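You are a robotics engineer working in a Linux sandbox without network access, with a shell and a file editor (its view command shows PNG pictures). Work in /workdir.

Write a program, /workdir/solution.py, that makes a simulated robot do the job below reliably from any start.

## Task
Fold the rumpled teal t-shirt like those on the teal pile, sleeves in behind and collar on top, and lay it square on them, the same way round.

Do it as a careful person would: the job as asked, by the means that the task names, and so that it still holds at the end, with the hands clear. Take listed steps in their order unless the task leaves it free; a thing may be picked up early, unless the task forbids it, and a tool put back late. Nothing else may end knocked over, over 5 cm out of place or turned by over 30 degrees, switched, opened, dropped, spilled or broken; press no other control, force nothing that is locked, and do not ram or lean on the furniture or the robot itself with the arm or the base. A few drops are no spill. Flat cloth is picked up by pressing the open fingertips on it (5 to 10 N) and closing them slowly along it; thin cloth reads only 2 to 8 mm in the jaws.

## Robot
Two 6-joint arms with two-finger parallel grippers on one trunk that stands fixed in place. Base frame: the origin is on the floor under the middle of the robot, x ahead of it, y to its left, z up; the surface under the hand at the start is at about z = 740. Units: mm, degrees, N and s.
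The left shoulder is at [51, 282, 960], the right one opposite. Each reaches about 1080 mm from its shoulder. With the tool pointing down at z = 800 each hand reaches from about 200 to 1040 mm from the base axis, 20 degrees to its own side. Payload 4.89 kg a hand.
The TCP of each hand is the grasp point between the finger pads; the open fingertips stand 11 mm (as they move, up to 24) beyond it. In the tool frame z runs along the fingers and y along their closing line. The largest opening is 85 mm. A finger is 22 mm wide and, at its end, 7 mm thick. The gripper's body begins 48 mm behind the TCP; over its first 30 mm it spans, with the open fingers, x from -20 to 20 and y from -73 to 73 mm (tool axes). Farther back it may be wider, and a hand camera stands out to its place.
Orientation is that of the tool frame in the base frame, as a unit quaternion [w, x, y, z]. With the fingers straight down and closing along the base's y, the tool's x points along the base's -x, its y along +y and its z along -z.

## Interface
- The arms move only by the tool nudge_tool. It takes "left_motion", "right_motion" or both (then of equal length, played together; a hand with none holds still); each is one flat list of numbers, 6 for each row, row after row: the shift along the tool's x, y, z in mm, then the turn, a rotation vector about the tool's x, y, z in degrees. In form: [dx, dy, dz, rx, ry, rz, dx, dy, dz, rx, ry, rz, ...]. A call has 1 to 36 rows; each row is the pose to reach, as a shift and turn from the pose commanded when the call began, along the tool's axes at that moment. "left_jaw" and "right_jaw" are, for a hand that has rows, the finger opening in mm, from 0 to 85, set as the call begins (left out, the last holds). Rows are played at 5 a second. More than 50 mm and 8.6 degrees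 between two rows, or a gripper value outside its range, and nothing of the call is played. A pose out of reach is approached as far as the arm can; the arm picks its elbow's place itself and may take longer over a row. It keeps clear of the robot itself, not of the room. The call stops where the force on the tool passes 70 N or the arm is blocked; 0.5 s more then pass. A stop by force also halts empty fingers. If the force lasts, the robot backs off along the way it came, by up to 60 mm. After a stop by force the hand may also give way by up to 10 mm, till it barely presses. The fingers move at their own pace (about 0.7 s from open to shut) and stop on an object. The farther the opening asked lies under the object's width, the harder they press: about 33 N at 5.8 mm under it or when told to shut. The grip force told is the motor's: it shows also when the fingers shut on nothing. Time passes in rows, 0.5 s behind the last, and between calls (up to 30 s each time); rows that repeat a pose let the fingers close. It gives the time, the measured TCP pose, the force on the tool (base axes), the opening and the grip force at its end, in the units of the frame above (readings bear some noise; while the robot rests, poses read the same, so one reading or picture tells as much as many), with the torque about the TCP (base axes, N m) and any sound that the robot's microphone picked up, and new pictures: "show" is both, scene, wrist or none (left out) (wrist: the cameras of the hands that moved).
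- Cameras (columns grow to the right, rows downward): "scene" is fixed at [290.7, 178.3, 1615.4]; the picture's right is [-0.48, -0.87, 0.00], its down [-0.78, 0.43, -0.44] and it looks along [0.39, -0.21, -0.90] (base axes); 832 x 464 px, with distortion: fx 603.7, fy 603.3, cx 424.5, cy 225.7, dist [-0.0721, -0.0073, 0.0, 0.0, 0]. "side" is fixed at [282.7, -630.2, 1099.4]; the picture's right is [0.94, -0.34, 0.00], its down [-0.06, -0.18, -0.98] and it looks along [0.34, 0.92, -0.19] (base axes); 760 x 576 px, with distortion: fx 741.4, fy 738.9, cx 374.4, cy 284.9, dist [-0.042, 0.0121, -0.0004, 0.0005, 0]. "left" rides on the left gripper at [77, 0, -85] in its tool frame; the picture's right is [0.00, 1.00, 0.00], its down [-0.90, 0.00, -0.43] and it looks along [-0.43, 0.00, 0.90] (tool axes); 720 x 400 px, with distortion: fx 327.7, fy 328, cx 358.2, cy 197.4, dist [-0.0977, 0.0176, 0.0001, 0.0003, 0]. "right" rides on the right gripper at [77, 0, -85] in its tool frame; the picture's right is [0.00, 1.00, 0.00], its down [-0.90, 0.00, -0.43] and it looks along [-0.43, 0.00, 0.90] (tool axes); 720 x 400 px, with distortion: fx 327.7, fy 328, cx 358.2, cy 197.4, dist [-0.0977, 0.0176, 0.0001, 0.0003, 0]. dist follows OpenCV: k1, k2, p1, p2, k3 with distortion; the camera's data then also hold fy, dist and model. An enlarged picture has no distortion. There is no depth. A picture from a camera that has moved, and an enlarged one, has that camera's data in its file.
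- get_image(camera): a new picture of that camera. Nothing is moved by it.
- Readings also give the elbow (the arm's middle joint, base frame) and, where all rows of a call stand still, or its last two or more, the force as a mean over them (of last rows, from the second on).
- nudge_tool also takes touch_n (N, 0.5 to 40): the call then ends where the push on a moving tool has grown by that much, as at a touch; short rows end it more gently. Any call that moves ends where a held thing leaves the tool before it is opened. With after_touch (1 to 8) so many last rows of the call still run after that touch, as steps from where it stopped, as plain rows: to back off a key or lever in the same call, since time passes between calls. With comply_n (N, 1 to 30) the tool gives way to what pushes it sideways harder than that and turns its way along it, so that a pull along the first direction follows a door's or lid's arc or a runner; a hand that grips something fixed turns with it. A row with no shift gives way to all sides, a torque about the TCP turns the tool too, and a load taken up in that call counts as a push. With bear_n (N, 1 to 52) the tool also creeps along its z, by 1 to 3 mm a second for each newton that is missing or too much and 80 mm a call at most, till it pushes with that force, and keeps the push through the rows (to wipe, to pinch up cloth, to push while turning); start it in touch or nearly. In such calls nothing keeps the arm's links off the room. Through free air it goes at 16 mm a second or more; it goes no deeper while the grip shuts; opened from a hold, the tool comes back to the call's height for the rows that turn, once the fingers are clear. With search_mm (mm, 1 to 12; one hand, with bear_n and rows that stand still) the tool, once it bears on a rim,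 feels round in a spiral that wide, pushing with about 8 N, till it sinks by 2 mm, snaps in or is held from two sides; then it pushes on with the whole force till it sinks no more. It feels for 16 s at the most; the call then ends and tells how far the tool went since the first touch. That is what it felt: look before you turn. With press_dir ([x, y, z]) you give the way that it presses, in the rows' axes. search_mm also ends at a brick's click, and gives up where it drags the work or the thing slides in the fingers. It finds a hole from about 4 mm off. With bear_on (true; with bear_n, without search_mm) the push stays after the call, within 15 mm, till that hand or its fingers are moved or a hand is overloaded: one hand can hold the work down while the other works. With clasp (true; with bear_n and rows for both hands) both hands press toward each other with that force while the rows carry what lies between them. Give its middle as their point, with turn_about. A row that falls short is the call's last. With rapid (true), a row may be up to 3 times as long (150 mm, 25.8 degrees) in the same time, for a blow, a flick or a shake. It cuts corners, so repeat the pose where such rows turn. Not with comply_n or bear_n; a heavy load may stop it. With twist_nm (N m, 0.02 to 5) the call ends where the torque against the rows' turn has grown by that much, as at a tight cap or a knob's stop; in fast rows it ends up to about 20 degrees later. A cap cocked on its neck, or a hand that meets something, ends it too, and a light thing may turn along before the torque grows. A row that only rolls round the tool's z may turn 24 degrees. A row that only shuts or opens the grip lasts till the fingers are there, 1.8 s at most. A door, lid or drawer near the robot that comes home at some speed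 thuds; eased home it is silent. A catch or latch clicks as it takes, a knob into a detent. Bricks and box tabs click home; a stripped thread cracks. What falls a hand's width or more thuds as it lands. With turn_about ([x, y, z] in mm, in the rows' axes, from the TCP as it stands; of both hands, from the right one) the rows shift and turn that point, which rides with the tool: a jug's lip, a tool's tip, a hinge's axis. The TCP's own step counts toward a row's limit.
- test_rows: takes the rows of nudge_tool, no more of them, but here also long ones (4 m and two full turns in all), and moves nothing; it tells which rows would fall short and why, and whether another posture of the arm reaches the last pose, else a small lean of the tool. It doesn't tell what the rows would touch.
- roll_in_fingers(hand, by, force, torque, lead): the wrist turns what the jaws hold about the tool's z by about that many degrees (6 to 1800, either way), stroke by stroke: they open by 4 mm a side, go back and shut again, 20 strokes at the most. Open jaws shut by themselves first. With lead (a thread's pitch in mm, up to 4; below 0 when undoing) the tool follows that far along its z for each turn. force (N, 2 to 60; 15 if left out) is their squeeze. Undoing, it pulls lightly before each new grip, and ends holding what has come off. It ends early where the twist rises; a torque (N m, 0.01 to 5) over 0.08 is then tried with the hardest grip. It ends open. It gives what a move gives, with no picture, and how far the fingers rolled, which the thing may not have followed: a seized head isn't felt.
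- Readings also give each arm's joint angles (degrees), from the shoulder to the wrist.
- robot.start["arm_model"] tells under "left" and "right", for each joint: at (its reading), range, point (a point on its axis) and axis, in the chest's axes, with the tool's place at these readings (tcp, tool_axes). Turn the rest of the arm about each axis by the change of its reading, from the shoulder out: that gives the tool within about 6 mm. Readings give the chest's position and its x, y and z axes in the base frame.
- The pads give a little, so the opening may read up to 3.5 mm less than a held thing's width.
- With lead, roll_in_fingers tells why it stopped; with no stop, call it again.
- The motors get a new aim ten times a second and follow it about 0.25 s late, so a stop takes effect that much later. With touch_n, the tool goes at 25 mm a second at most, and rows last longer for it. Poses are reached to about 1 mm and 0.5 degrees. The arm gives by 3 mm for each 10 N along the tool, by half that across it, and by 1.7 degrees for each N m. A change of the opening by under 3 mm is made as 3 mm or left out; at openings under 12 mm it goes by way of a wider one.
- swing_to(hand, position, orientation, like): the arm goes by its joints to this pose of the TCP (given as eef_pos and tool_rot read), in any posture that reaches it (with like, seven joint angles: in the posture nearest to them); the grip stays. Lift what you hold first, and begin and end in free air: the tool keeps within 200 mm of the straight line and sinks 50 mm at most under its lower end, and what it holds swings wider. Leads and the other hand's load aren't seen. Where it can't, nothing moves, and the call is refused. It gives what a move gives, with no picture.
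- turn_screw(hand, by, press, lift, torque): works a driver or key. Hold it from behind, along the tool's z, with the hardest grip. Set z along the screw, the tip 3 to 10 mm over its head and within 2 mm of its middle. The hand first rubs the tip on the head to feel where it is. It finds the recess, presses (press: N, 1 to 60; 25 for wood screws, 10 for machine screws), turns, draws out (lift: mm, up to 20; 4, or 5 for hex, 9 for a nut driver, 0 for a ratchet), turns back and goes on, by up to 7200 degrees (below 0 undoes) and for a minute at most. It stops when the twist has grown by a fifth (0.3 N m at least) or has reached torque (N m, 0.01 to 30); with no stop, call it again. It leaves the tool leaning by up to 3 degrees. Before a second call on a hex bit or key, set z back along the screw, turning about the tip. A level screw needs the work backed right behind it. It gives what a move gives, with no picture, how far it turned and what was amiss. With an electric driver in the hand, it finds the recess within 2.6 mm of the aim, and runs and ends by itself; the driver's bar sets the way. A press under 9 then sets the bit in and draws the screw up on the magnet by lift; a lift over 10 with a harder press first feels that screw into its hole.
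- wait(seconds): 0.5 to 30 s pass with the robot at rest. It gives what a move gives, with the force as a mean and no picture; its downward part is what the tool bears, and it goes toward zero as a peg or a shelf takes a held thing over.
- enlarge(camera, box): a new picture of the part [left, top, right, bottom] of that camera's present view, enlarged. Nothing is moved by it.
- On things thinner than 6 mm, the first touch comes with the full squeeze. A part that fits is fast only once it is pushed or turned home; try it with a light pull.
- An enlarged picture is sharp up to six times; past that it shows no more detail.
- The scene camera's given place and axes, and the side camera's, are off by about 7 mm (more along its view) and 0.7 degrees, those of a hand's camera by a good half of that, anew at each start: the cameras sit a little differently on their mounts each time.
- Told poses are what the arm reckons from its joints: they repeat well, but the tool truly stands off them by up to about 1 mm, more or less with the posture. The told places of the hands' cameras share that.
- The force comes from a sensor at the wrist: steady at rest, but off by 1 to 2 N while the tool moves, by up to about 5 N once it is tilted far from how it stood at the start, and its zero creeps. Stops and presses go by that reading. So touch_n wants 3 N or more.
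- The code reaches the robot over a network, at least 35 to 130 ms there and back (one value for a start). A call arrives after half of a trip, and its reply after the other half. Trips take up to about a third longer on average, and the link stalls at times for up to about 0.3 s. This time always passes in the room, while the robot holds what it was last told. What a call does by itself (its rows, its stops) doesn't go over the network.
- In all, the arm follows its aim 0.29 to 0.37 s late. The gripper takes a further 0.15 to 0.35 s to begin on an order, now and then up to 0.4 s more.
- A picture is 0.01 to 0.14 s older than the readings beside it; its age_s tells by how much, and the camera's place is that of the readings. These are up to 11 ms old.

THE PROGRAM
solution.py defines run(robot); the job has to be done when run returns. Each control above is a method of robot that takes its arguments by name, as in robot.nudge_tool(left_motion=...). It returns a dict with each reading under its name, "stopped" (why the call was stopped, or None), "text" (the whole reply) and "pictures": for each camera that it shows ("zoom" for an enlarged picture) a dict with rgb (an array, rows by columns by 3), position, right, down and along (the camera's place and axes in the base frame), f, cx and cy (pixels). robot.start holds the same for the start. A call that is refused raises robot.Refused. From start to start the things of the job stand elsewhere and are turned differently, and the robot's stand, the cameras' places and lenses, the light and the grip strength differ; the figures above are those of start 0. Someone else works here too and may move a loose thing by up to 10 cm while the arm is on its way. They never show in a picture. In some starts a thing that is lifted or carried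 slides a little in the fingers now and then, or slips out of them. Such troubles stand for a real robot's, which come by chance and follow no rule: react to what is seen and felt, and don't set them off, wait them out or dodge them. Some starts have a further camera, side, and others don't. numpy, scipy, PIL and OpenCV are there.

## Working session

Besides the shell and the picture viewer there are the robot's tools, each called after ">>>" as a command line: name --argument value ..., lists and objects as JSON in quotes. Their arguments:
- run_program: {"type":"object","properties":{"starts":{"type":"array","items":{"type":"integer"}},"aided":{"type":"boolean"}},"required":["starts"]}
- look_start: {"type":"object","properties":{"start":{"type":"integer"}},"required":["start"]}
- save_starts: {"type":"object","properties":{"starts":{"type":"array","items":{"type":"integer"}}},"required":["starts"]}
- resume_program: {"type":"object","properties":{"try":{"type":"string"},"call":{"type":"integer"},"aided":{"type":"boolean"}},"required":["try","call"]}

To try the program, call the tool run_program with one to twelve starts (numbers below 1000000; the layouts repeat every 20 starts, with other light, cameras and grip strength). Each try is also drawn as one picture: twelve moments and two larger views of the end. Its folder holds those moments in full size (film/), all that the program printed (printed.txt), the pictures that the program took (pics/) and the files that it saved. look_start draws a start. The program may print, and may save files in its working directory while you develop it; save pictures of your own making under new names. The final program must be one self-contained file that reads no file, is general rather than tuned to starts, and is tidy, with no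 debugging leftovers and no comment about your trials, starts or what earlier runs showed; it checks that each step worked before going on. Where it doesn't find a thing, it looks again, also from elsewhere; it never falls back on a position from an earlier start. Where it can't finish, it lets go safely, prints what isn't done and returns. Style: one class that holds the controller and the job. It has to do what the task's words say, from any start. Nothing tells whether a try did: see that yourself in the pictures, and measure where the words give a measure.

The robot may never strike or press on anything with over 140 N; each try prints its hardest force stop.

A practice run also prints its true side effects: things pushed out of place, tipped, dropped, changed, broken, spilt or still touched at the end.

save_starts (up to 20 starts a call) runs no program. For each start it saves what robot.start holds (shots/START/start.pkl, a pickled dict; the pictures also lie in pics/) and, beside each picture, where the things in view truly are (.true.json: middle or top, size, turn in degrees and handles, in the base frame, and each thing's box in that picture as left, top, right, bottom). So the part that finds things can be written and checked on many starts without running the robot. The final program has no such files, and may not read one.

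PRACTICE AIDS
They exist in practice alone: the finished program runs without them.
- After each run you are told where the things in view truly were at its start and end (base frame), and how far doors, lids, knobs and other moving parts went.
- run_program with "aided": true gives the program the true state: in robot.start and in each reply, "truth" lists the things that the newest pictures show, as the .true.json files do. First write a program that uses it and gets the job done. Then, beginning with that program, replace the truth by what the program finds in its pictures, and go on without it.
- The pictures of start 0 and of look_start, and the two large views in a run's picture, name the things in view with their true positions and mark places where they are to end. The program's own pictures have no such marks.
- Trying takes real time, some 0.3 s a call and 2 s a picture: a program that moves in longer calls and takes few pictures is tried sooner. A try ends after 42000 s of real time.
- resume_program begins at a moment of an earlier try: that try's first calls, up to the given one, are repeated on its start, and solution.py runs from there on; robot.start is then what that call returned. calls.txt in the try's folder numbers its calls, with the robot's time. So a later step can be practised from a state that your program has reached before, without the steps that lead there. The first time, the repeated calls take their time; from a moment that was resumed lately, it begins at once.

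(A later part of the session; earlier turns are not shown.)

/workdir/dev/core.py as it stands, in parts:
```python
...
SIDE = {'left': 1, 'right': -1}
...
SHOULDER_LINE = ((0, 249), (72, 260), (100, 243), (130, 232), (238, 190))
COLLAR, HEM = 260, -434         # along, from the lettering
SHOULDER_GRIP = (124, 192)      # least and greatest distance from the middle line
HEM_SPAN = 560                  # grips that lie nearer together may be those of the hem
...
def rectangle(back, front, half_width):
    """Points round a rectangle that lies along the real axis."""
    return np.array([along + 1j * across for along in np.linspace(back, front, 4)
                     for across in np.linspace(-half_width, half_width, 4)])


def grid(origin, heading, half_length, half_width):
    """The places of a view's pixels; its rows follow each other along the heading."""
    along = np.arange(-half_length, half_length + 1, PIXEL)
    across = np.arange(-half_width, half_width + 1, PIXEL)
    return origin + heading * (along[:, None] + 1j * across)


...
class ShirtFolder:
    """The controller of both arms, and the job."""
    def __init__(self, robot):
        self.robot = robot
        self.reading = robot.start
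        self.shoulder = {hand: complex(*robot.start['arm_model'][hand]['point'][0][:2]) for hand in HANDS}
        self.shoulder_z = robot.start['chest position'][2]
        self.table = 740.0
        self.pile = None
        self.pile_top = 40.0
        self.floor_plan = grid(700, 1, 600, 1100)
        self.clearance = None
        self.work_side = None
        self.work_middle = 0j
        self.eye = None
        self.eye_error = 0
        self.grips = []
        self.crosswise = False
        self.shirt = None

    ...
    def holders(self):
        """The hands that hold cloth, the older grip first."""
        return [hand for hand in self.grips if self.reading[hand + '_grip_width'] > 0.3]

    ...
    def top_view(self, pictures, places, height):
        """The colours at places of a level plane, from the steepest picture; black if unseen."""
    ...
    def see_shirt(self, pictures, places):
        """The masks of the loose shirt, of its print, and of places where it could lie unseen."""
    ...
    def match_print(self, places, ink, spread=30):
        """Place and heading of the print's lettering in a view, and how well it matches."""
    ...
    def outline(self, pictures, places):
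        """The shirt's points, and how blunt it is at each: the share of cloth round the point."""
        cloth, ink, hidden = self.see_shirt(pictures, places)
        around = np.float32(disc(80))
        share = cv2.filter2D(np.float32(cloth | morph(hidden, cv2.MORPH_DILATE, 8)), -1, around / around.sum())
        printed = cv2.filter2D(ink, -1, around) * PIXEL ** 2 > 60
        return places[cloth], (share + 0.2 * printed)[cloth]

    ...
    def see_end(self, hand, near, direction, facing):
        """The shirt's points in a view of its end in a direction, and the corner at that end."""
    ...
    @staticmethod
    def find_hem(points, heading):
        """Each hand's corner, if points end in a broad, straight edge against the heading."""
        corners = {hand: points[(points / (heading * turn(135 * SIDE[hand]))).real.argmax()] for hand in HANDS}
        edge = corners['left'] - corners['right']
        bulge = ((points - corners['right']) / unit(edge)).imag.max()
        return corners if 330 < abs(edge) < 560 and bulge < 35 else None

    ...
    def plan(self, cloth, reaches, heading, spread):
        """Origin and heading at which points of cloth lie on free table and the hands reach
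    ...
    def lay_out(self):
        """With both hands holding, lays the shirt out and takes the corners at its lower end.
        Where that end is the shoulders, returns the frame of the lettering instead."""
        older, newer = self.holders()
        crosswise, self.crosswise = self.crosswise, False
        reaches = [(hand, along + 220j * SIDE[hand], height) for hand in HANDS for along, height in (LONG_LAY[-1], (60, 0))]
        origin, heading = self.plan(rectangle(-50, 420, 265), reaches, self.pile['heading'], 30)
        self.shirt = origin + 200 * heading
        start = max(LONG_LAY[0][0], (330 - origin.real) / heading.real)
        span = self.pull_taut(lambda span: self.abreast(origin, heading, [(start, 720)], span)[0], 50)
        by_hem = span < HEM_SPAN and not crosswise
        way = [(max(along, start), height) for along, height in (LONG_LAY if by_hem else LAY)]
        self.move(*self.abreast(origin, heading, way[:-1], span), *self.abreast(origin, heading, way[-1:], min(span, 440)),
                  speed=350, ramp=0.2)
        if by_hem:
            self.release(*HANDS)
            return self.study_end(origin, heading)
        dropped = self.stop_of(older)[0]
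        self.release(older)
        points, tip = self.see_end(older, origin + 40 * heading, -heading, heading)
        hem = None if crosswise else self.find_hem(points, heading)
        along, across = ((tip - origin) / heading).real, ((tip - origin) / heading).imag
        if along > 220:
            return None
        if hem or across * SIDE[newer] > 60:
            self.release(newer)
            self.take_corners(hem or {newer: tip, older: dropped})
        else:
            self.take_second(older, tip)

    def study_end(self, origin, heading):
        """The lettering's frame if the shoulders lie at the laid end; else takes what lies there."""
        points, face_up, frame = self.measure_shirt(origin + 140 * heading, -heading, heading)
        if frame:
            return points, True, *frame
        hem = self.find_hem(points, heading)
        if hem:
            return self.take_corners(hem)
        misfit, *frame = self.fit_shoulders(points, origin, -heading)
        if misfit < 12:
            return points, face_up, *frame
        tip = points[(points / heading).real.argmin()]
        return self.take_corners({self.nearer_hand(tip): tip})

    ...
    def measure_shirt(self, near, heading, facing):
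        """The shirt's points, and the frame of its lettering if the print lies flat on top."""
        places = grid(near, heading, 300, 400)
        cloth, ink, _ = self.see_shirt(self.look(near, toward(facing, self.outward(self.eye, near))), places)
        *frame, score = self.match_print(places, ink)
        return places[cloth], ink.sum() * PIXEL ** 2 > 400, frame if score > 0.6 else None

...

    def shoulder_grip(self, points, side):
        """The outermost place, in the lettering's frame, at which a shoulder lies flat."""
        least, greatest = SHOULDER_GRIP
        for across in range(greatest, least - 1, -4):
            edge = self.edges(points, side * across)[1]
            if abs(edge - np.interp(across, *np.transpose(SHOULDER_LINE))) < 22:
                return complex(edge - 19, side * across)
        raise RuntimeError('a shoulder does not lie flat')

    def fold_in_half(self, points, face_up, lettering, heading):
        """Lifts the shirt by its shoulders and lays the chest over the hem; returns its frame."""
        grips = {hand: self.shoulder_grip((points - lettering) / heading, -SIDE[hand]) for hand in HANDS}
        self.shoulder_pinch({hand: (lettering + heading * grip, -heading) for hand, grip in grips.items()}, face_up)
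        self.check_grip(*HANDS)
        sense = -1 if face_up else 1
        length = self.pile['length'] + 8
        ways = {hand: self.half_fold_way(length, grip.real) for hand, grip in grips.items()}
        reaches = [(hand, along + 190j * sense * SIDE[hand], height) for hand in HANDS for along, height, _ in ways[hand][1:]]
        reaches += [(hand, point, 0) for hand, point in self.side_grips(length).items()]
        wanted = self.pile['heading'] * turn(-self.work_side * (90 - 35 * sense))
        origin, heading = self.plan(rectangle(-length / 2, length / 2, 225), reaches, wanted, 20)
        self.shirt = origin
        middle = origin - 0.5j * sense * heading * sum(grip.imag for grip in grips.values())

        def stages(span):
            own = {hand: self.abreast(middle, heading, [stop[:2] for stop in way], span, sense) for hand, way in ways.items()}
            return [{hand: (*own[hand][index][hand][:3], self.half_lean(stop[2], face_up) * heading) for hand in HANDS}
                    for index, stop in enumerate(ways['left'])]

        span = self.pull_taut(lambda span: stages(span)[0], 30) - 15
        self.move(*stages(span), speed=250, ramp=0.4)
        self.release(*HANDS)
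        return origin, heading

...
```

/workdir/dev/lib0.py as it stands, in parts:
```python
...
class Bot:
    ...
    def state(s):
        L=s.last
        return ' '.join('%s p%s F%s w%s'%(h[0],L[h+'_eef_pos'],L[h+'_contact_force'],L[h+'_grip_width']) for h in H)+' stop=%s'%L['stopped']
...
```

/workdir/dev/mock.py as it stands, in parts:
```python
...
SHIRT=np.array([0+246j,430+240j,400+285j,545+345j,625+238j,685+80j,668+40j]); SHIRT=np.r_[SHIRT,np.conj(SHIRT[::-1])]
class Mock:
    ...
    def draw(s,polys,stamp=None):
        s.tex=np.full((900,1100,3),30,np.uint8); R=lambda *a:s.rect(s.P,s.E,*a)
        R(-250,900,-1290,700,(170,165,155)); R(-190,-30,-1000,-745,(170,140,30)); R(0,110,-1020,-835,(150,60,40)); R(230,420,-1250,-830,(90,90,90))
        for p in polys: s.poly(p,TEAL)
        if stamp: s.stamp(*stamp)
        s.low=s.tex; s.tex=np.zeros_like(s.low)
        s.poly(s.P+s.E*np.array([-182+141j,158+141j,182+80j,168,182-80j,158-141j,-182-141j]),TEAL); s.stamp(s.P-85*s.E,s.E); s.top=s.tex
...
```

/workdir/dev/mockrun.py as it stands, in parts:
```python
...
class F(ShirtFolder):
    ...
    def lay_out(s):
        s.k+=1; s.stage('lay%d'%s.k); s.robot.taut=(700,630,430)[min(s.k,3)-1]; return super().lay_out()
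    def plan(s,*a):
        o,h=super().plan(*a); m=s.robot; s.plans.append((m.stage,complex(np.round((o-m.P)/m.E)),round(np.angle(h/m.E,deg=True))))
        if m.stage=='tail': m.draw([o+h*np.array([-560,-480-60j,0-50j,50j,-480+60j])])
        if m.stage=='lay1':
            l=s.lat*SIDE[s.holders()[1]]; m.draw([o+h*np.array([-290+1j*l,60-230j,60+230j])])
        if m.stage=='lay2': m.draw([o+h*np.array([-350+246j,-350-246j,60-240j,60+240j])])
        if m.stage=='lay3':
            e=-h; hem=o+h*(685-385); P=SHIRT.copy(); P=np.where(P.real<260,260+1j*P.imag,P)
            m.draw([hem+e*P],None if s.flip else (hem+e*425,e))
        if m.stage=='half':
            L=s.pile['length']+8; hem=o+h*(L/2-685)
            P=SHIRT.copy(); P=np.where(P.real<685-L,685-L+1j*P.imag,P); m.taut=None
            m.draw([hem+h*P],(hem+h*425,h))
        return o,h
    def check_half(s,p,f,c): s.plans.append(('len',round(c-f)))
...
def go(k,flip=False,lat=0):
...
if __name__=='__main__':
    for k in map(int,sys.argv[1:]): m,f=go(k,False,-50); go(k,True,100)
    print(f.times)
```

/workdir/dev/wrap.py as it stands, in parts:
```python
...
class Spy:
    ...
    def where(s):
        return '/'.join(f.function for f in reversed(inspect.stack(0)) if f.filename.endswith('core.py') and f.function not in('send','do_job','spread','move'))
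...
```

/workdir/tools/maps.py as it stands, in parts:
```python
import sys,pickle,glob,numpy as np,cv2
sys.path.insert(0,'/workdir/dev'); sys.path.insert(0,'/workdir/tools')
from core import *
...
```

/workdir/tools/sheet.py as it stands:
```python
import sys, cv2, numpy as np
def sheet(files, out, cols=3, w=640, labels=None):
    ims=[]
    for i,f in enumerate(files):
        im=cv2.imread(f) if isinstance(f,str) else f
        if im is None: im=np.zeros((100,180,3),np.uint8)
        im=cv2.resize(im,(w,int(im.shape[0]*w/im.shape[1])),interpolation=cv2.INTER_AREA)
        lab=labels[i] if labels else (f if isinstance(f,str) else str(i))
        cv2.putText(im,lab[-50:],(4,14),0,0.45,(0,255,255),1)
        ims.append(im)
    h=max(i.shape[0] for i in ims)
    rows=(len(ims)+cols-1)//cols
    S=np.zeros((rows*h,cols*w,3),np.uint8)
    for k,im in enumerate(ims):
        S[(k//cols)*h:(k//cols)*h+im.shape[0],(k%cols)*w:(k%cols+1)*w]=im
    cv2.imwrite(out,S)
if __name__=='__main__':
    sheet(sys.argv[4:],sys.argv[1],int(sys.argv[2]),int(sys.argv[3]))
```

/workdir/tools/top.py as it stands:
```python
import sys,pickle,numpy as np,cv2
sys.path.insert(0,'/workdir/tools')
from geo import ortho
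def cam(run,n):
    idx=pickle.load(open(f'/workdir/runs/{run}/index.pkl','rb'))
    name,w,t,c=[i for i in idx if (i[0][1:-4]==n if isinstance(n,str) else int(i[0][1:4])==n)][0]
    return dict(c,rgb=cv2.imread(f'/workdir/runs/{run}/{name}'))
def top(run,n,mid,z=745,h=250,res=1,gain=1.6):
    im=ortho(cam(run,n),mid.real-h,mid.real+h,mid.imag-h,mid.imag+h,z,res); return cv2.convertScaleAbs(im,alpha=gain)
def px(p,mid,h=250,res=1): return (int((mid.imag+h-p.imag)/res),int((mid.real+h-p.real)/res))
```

```bash
cd /workdir; ls runs/009_start60/*side* | tail -5; python3 - <<'E'
import sys; sys.path.insert(0,'/workdir/tools')
from sheet import sheet
import glob
L=[f for f in sorted(glob.glob('runs/009_start66/v11[3-9]_side.jpg'))]+sorted(glob.glob('runs/009_start60/v12[4-9]_side.jpg'))+sorted(glob.glob('runs/009_start60/v13[01]_side.jpg'))+['runs/009_start66/v093_side.jpg','runs/009_start66/v096_side.jpg','runs/009_start66/v069_side.jpg']
sheet(L,'view/a.png',3,600,[l[9:] for l in L])
E
```

```text
runs/009_start60/v111_side.jpg
runs/009_start60/v124_side.jpg
runs/009_start60/v127_side.jpg
runs/009_start60/v130_side.jpg
runs/009_start60/v139_side.jpg
```

View /workdir/view/a.png

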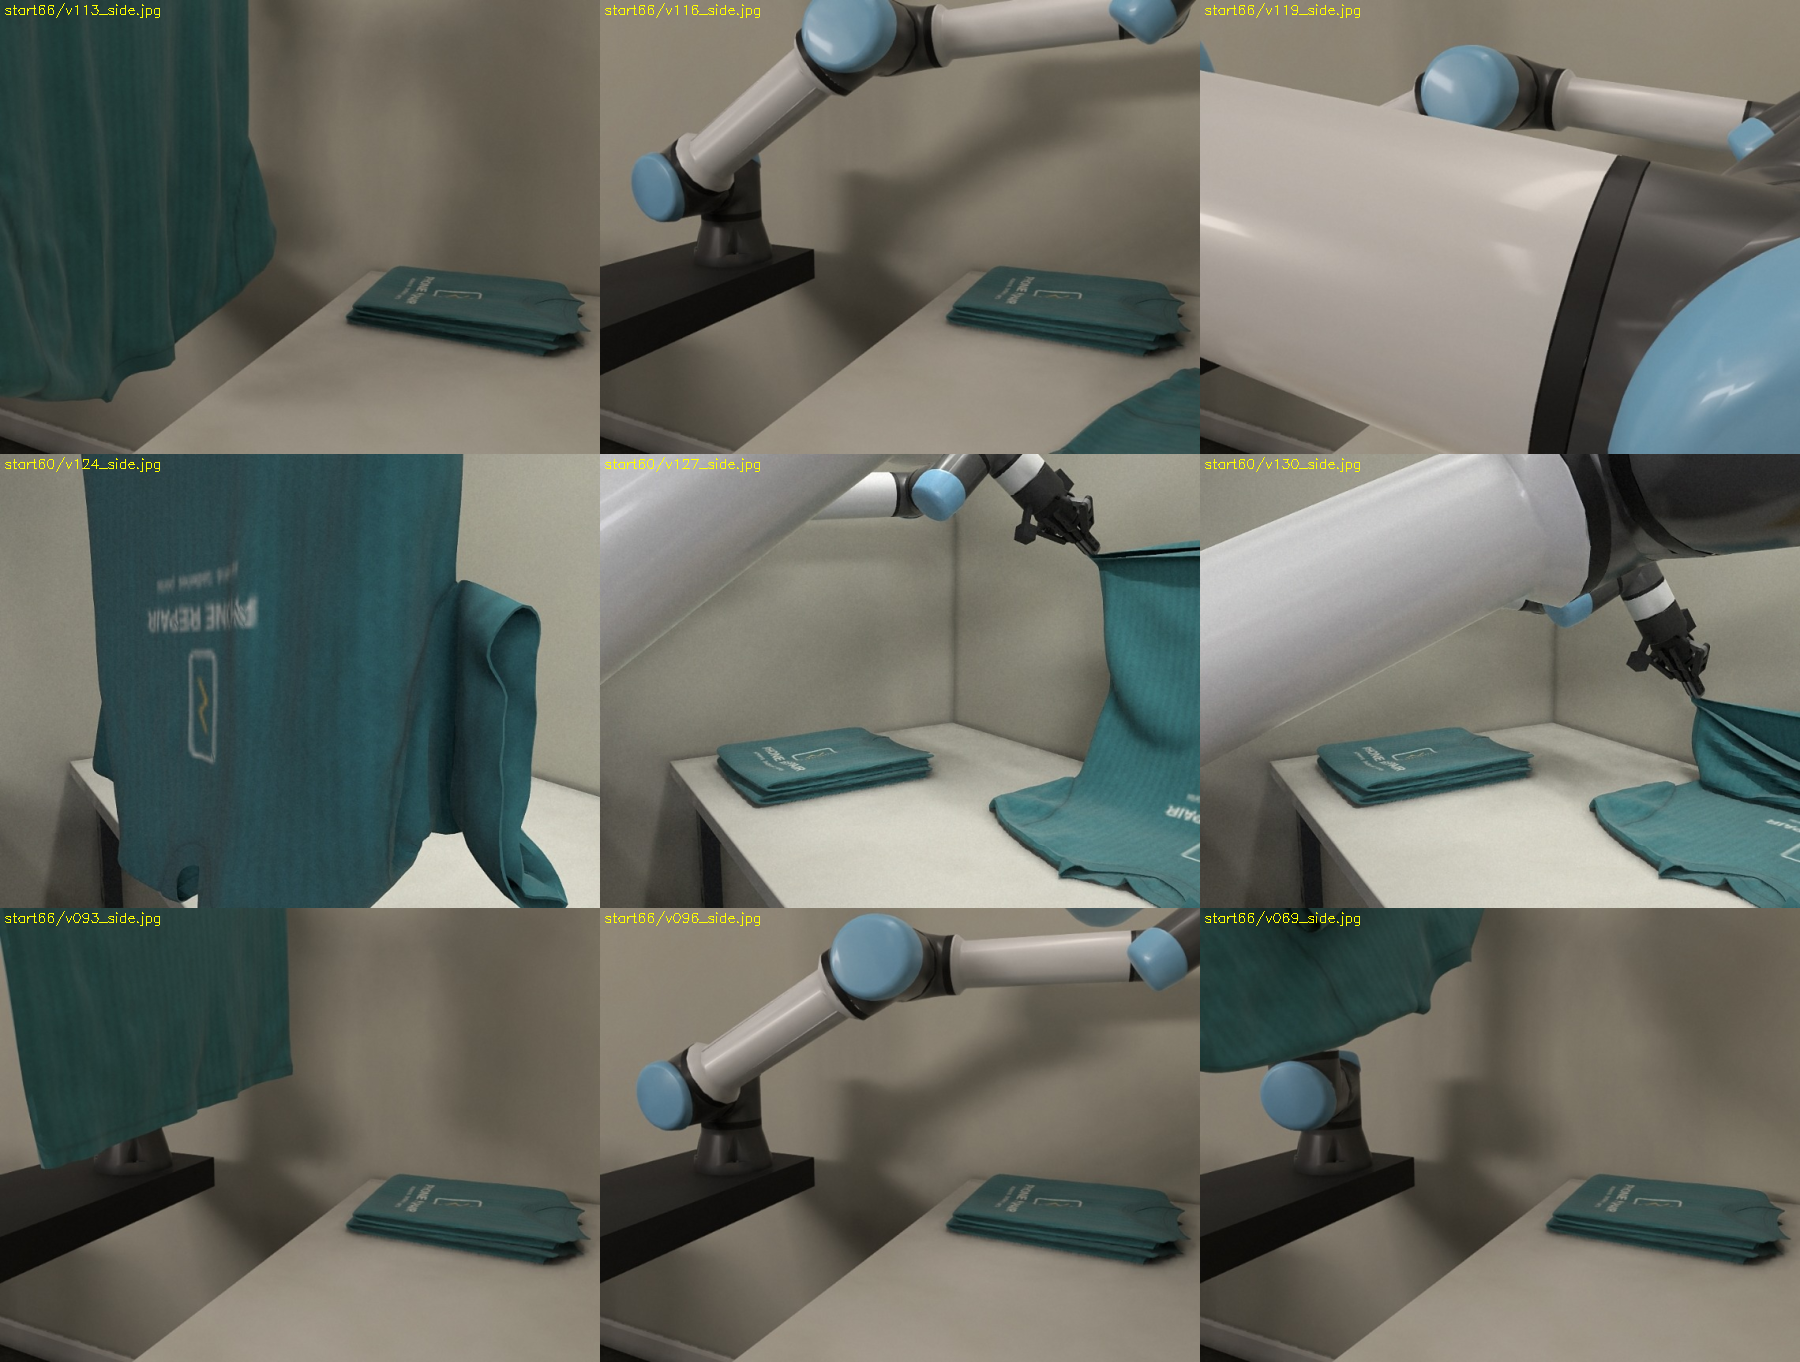

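```bash
cd /workdir; python3 - <<'E'
s=open('dev/core.py').read()
def sub(a,b):
    global s
    assert s.count(a)==1,(a,s.count(a)); s=s.replace(a,b)
sub("self.plan(rectangle(-50, 420, 265)","self.plan(rectangle(-60, 420, 265)")
sub("            return self.study_end(origin, heading)","            return self.study_end(origin + (start + 60) * heading, heading)")
sub("self.see_end(older, origin + 40 * heading, -heading, heading)","self.see_end(older, origin + max(70, start + 120) * heading, -heading, heading)")
sub("self.measure_shirt(origin + 140 * heading, -heading, heading)","self.measure_shirt(origin + 150 * heading, -heading, heading)")
open('dev/core.py','w').write(s)
E
cat > tools/off.py <<'E'
import sys,pickle,numpy as np,cv2
sys.path.insert(0,'/workdir/dev'); sys.path.insert(0,'/workdir/tools')
from core import *
from top import cam
def load(run):
    f=ShirtFolder.__new__(ShirtFolder); f.__dict__.update(pickle.load(open(f'/workdir/runs/{run}/state.pkl','rb'))); return f
def pic(run,n):
    c=cam(run,n); c['rgb']=c['rgb'][...,::-1].copy(); return c
def index(run): return pickle.load(open(f'/workdir/runs/{run}/index.pkl','rb'))
def centre(c):
    p=np.array(c['position']); r=np.array(c['along'])+np.array(c['down'])*(117-c['cy'])/c['f']; q=p+r*(744-p[2])/r[2]; return complex(*q[:2])
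def tile(f,c,mid,marks,label,hl=240,hw=400,z=4):
    v=np.uint8(np.clip(f.top_view([c],grid(mid,1,hl,hw),z)*1.3,0,255))[::-1,::-1,::-1].copy()
    for p,col in marks: cv2.circle(v,(int((mid.imag+hw-p.imag)/2),int((mid.real+hl-p.real)/2)),4,col,-1)
    cv2.putText(v,label,(3,12),0,.45,(0,0,255),1); return v
def save(T,n,name='/workdir/view/a.png'):
    T=T+[0*T[0]]*(-len(T)%n); cv2.imwrite(name,np.vstack([np.hstack(T[i:i+n]) for i in range(0,len(T),n)]))
E
cat > /tmp/a.py <<'E'
import sys; sys.path.insert(0,'/workdir/tools')
from off import *
T=[]
for run,n in [('009_start60',136),('009_start66',125),('008_start19',87),('008_start16',73),('008_start18',72),('008_start5',72)]:
    f=load(run); c=pic(run,n); m=centre(c); places=grid(m,-1,300,400)
    cloth,ink,_=f.see_shirt([c],places); l,h,sc=f.match_print(places,ink); P=(places[cloth]-l)/h; marks=[(l,(255,0,0))]; g=[]
    for side in(1,-1):
        try: q=f.shoulder_grip(P,side); marks.append((l+h*q,(0,0,255))); g.append(np.round(q))
        except RuntimeError as e: g.append('x')
    T.append(tile(f,c,m,marks,f'{run} {g} hem {bool(f.find_hem(places[cloth],1))}'))
for run in ('009_start60','009_start66','009_start65','009_start62','009_start61'):
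    f=load(run); I=index(run)
    for i,(n,w,t,_) in enumerate(I):
        if w=='lay_out/see_end' and (i+1==len(I) or I[i+1][1]!=w):
            c=pic(run,n[1:-4]); m=centre(c); P,b=f.outline([c],grid(m,-1,400,440)); tip=P[(b+P.real/300).argmin()]; hem=f.find_hem(P,1)
            T.append(tile(f,c,m,[(tip,(0,0,255))]+[(p+5,(255,0,0)) for p in (hem or {}).values()],f'{run} {n}'))
save(T,5)
E
python3 /tmp/a.py
```

```text
(no output)
```

View /workdir/view/a.png

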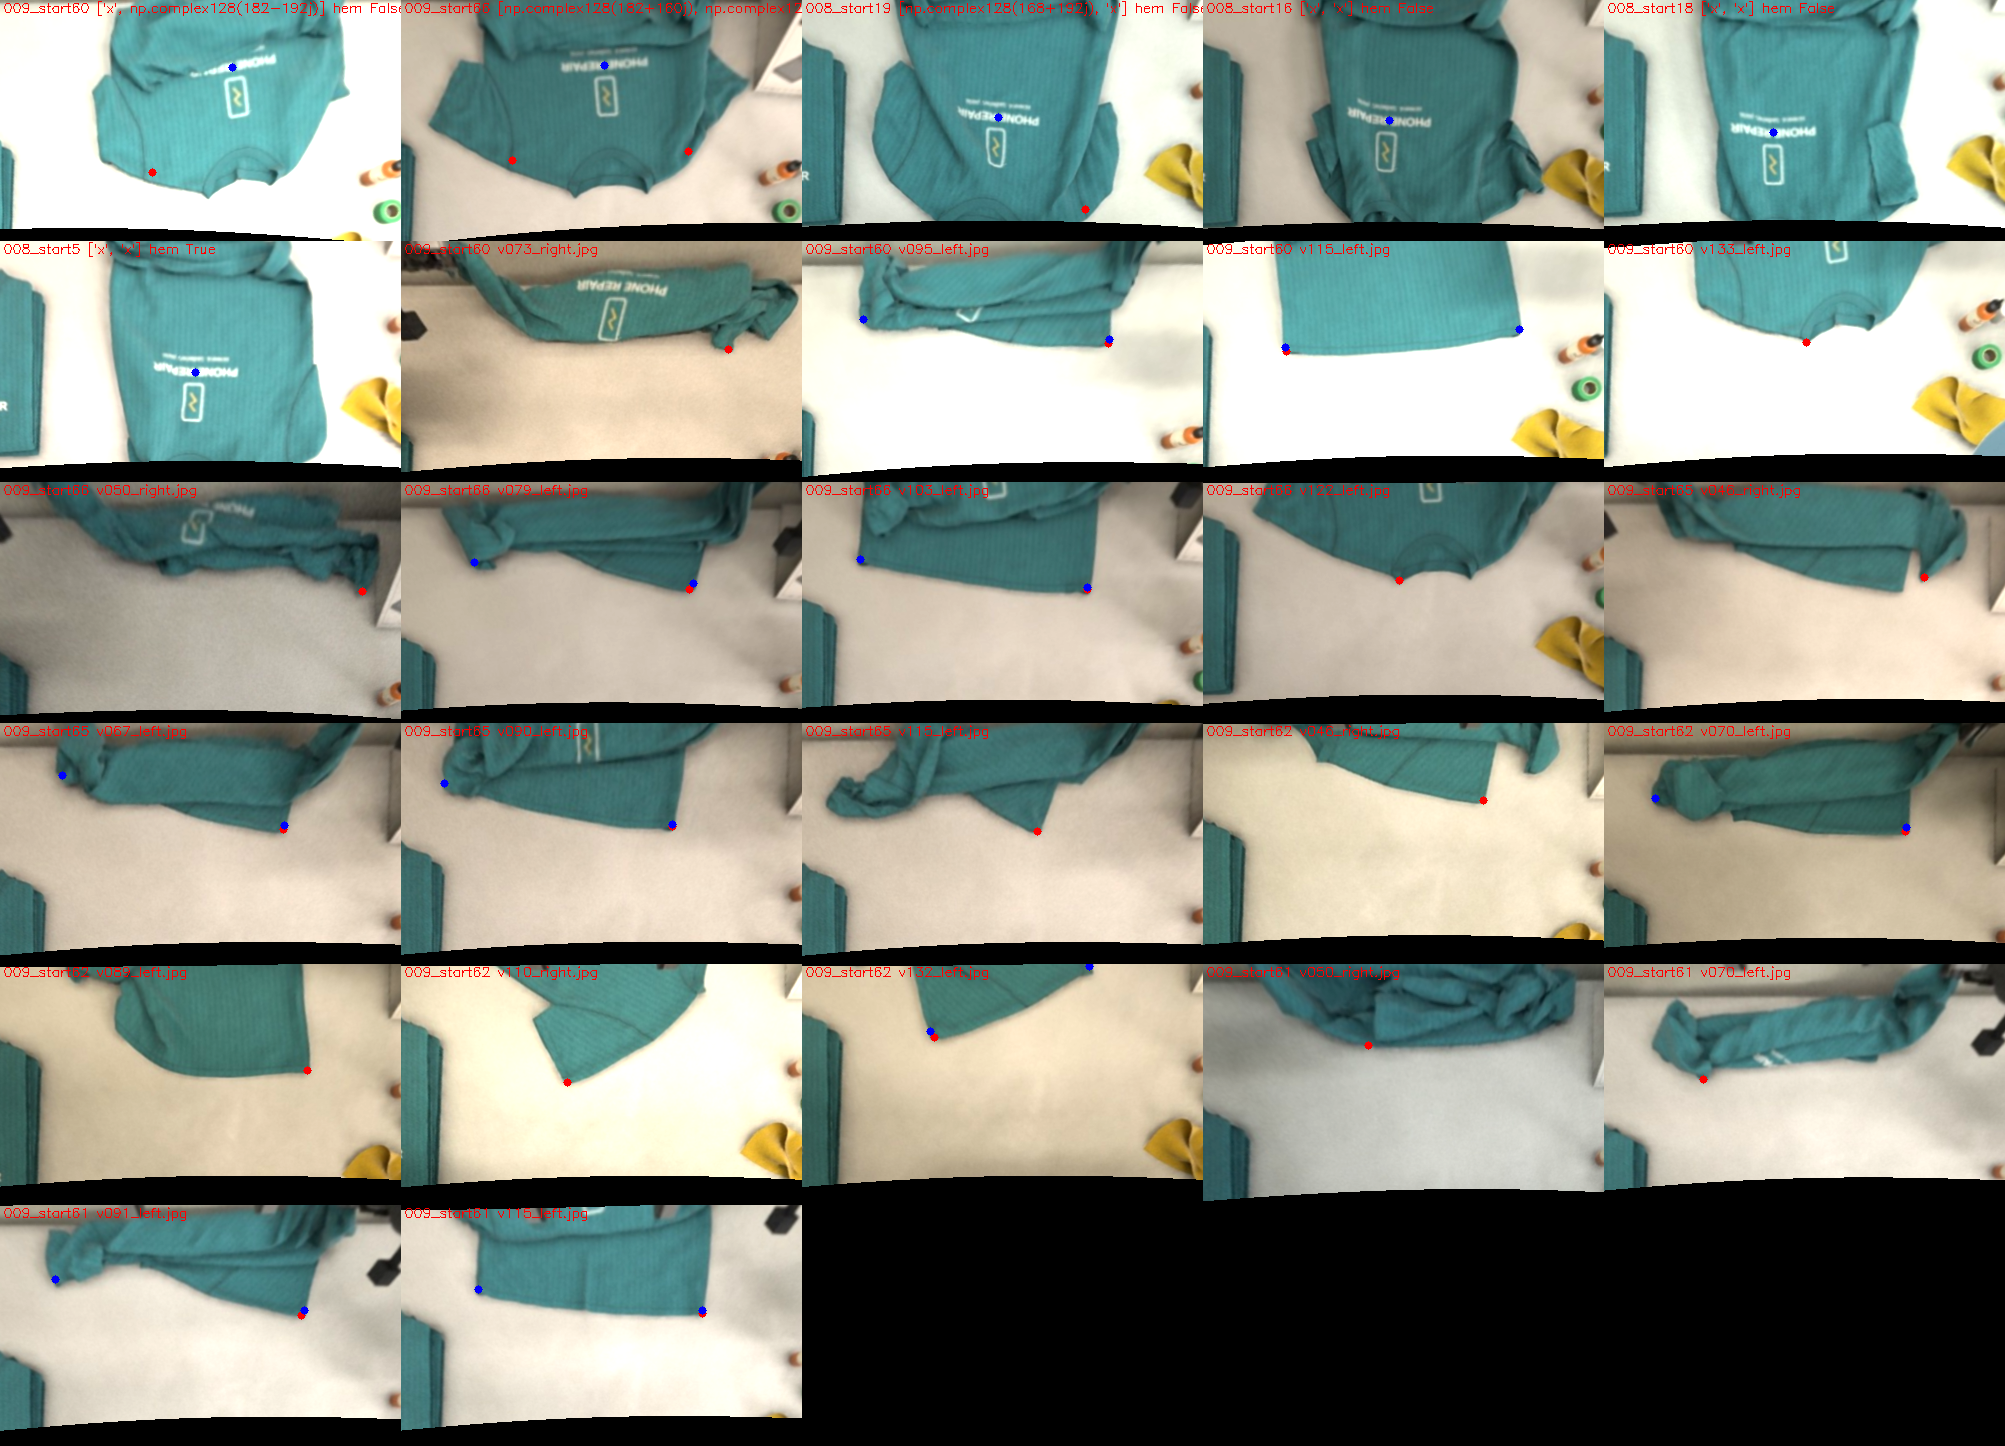

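```bash
cd /workdir; python3 - <<'E'
s=open('dev/core.py').read()
def rep(a,b,new):
    global s
    i=s.index(a); j=s.index(b,i); s=s[:i]+new+s[j:]
def sub(a,b):
    global s
    assert s.count(a)==1,(a,s.count(a)); s=s.replace(a,b)
rep("    def shoulder_grip(self","    def fold_in_half",'''    def shoulder_grip(self, points, side):
        """A place far out on a shoulder, in the lettering's frame, at which it lies flat."""
        across = np.arange(*SHOULDER_GRIP, 4)
        edge = np.array([points.real[abs(points.imag - side * line) < 3].max(initial=0) for line in across])
        misfit = abs(edge - np.interp(across, *np.transpose(SHOULDER_LINE)))
        best = (misfit - 0.4 * across).argmin()
        if misfit[best] > 60:
            raise RuntimeError('a shoulder does not lie flat')
        return complex(edge[best] - 19, side * across[best])

''')
sub("SHOULDER_GRIP = (124, 192)","SHOULDER_GRIP = (120, 196)")
sub('''    def find_hem(points, heading):
        """Each hand's corner, if points end in a broad, straight edge against the heading."""
''','''    def find_hem(points, origin, heading):
        """Each hand's corner, if points end near the origin in a broad, straight edge."""
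''')
sub("        return corners if 330 < abs(edge) < 560 and bulge < 35 else None","        near = all(((corner - origin) / heading).real < 210 for corner in corners.values())\n        return corners if near and 330 < abs(edge) < 560 and bulge < 40 else None")
sub("None if crosswise else self.find_hem(points, heading)","None if crosswise else self.find_hem(points, origin, heading)")
sub("hem = self.find_hem(points, heading)","hem = self.find_hem(points, origin + 100 * heading, heading)")
sub("        along, across = ((tip - origin) / heading).real, ((tip - origin) / heading).imag\n        if along > 220:\n            return None\n        if hem or across * SIDE[newer] > 60:",
"        local = (tip - origin) / heading\n        if local.real > 230:\n            return None\n        if hem or local.imag * SIDE[newer] > 60:")
open('dev/core.py','w').write(s)

s=open('dev/mockrun.py').read()
rep("        if m.stage=='lay1':","        return o,h",'''        if m.stage=='lay1':
            l=s.lat*SIDE[s.holders()[0]]; m.draw([o+h*np.array([90+1j*l,280+1j*l+130j,280+230j,400+230j,400-230j,280-230j,280+1j*l-130j])])
        if m.stage=='lay2': m.draw([o+h*np.array([30+246j,30-246j,400-240j,400+240j])])
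        if m.stage=='lay3':
            e=-h; hem=o+h*(685+max(-70,(390-o.real)/h.real)); P=SHIRT.copy(); P=np.where(P.real<240,240+1j*P.imag,P)
            m.draw([hem+e*P],None if s.flip else (hem+e*425,e))
        if m.stage=='half':
            L=s.pile['length']+8; hem=o+h*(L/2-685)
            P=SHIRT.copy(); P=np.where(P.real<685-L,685-L+1j*P.imag,P); m.taut=370
            m.draw([hem+h*P],(hem+h*425,h))
''')
sub("(700,630,430)","(780,680,480)")
sub("m,f=go(k,False,-50); go(k,True,100)","m,f=go(k,False,170); go(k,True,-170)")
open('dev/mockrun.py','w').write(s)
E
cd /tmp; time python3 /workdir/dev/mockrun.py 0 2 4 10 17 14 13 6 3 1 2>&1 | cut -c1-420
```

```text
            ~~~~~~~~^^
  File "/workdir/dev/core.py", line 550, in survey
    self.table += self.feel_height(places[bare][abs(places[bare] - shirt).argmin()], 0)
                                                ~~~~~~~~~~~~~~~~~~~~~~~~~~~~~~~~^^
ValueError: attempt to get argmin of an empty sequence

0 (650+386j) ('survey', 0)
   warn
            ~~~~~~~~^^
  File "/workdir/dev/core.py", line 550, in survey
    self.table += self.feel_height(places[bare][abs(places[bare] - shirt).argmin()], 0)
                                                ~~~~~~~~~~~~~~~~~~~~~~~~~~~~~~~~^^
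ValueError: attempt to get argmin of an empty sequence

0 (650+386j) ('survey', 0)
   warn
            ~~~~~~~~^^
  File "/workdir/dev/core.py", line 550, in survey
    self.table += self.feel_height(places[bare][abs(places[bare] - shirt).argmin()], 0)
                                                ~~~~~~~~~~~~~~~~~~~~~~~~~~~~~~~~^^
ValueError: attempt to get argmin of an empty sequence

2 (450+386j) ('survey', 0)
   warn
            ~~~~~~~~^^
  File "/workdir/dev/core.py", line 550, in survey
    self.table += self.feel_height(places[bare][abs(places[bare] - shirt).argmin()], 0)
                                                ~~~~~~~~~~~~~~~~~~~~~~~~~~~~~~~~^^
ValueError: attempt to get argmin of an empty sequence

2 (450+386j) ('survey', 0)
   warn
            ~~~~~~~~^^
  File "/workdir/dev/core.py", line 550, in survey
    self.table += self.feel_height(places[bare][abs(places[bare] - shirt).argmin()], 0)
                                                ~~~~~~~~~~~~~~~~~~~~~~~~~~~~~~~~^^
ValueError: attempt to get argmin of an empty sequence

4 (550+386j) ('survey', 0)
   warn
            ~~~~~~~~^^
  File "/workdir/dev/core.py", line 550, in survey
    self.table += self.feel_height(places[bare][abs(places[bare] - shirt).argmin()], 0)
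                                                ~~~~~~~~~~~~~~~~~~~~~~~~~~~~~~~~^^
ValueError: attempt to get argmin of an empty sequence

4 (550+386j) ('survey', 0)
   warn
            ~~~~~~~~^^
  File "/workdir/dev/core.py", line 550, in survey
    self.table += self.feel_height(places[bare][abs(places[bare] - shirt).argmin()], 0)
                                                ~~~~~~~~~~~~~~~~~~~~~~~~~~~~~~~~^^
ValueError: attempt to get argmin of an empty sequence

10 (800+386j) ('survey', 0)
   warn
            ~~~~~~~~^^
  File "/workdir/dev/core.py", line 550, in survey
    self.table += self.feel_height(places[bare][abs(places[bare] - shirt).argmin()], 0)
                                                ~~~~~~~~~~~~~~~~~~~~~~~~~~~~~~~~^^
ValueError: attempt to get argmin of an empty sequence

10 (800+386j) ('survey', 0)
   warn
            ~~~~~~~~^^
  File "/workdir/dev/core.py", line 550, in survey
    self.table += self.feel_height(places[bare][abs(places[bare] - shirt).argmin()], 0)
                                                ~~~~~~~~~~~~~~~~~~~~~~~~~~~~~~~~^^
ValueError: attempt to get argmin of an empty sequence

17 (750+436j) ('survey', 0)
   warn
            ~~~~~~~~^^
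  File "/workdir/dev/core.py", line 550, in survey
    self.table += self.feel_height(places[bare][abs(places[bare] - shirt).argmin()], 0)
                                                ~~~~~~~~~~~~~~~~~~~~~~~~~~~~~~~~^^
ValueError: attempt to get argmin of an empty sequence

17 (750+436j) ('survey', 0)
   warn
            ~~~~~~~~^^
  File "/workdir/dev/core.py", line 550, in survey
    self.table += self.feel_height(places[bare][abs(places[bare] - shirt).argmin()], 0)
                                                ~~~~~~~~~~~~~~~~~~~~~~~~~~~~~~~~^^
ValueError: attempt to get argmin of an empty sequence

14 (800+436j) ('survey', 0)
   warn
            ~~~~~~~~^^
  File "/workdir/dev/core.py", line 550, in survey
    self.table += self.feel_height(places[bare][abs(places[bare] - shirt).argmin()], 0)
                                                ~~~~~~~~~~~~~~~~~~~~~~~~~~~~~~~~^^
ValueError: attempt to get argmin of an empty sequence

14 (800+436j) ('survey', 0)
   warn
            ~~~~~~~~^^
  File "/workdir/dev/core.py", line 550, in survey
    self.table += self.feel_height(places[bare][abs(places[bare] - shirt).argmin()], 0)
                                                ~~~~~~~~~~~~~~~~~~~~~~~~~~~~~~~~^^
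ValueError: attempt to get argmin of an empty sequence

13 (750+486j) ('survey', 0)
   warn
            ~~~~~~~~^^
  File "/workdir/dev/core.py", line 550, in survey
    self.table += self.feel_height(places[bare][abs(places[bare] - shirt).argmin()], 0)
                                                ~~~~~~~~~~~~~~~~~~~~~~~~~~~~~~~~^^
ValueError: attempt to get argmin of an empty sequence

13 (750+486j) ('survey', 0)
   warn
            ~~~~~~~~^^
  File "/workdir/dev/core.py", line 550, in survey
    self.table += self.feel_height(places[bare][abs(places[bare] - shirt).argmin()], 0)
                                                ~~~~~~~~~~~~~~~~~~~~~~~~~~~~~~~~^^
ValueError: attempt to get argmin of an empty sequence

6 (700+536j) ('survey', 0)
   warn
            ~~~~~~~~^^
  File "/workdir/dev/core.py", line 550, in survey
    self.table += self.feel_height(places[bare][abs(places[bare] - shirt).argmin()], 0)
                                                ~~~~~~~~~~~~~~~~~~~~~~~~~~~~~~~~^^
ValueError: attempt to get argmin of an empty sequence

6 (700+536j) ('survey', 0)
   warn
            ~~~~~~~~^^
  File "/workdir/dev/core.py", line 550, in survey
    self.table += self.feel_height(places[bare][abs(places[bare] - shirt).argmin()], 0)
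                                                ~~~~~~~~~~~~~~~~~~~~~~~~~~~~~~~~^^
ValueError: attempt to get argmin of an empty sequence

3 (750+586j) ('survey', 0)
   warn
            ~~~~~~~~^^
  File "/workdir/dev/core.py", line 550, in survey
    self.table += self.feel_height(places[bare][abs(places[bare] - shirt).argmin()], 0)
                                                ~~~~~~~~~~~~~~~~~~~~~~~~~~~~~~~~^^
ValueError: attempt to get argmin of an empty sequence

3 (750+586j) ('survey', 0)
   warn
            ~~~~~~~~^^
  File "/workdir/dev/core.py", line 550, in survey
    self.table += self.feel_height(places[bare][abs(places[bare] - shirt).argmin()], 0)
                                                ~~~~~~~~~~~~~~~~~~~~~~~~~~~~~~~~^^
ValueError: attempt to get argmin of an empty sequence

1 (600+736j) ('survey', 0)
   warn
            ~~~~~~~~^^
  File "/workdir/dev/core.py", line 550, in survey
    self.table += self.feel_height(places[bare][abs(places[bare] - shirt).argmin()], 0)
                                                ~~~~~~~~~~~~~~~~~~~~~~~~~~~~~~~~^^
ValueError: attempt to get argmin of an empty sequence

1 (600+736j) ('survey', 0)
   warn
[('survey', 0)]
real	0m40.047s
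user	0m38.515s
sys	0m1.884s
```

```bash
cd /workdir; ls; ls dev tools runs | head -150; wc -l dev/*.py; nproc; free -g
```

```text
dev
pics
runs
shots
solution.py
start0
tools
view
dev:
__pycache__
batch1.py
batch2.py
batch3.py
core.py
core_b2.py
core_b3.py
lib0.py
mock.py
mock0.py
mockrun.py
replay.py
wrap.py

runs:
002_start4
003_start4
004_start0
004_start18
004_start19
004_start20
004_start25
004_start27
004_start28
004_start29
004_start5
004_start7
004_start8
004_start9
005_start0
006_start5
007_start40
007_start41
007_start42
007_start43
007_start46
007_start50
007_start52
007_start54
008_start0
008_start10
008_start16
008_start17
008_start18
008_start19
008_start2
008_start4
008_start5
008_start7
008_start8
008_start9
009_start60
009_start61
009_start62
009_start63
009_start65
009_start66
009_start67
009_start68
009_start70
009_start73
009_start74
009_start77

tools:
geo.py
hem.py
lg.py
maps.py
off.py
regrips.py
sheet.py
taut.py
top.py
vs.py
    87 dev/batch1.py
    15 dev/batch2.py
    53 dev/batch3.py
   926 dev/core.py
   761 dev/core_b2.py
   885 dev/core_b3.py
    76 dev/lib0.py
    92 dev/mock.py
    27 dev/mock0.py
    45 dev/mockrun.py
     8 dev/replay.py
    76 dev/wrap.py
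  3051 total
2
               total        used        free      shared  buff/cache   available
Mem:               3           0           3           0           0           3
Swap:              0           0           0
```

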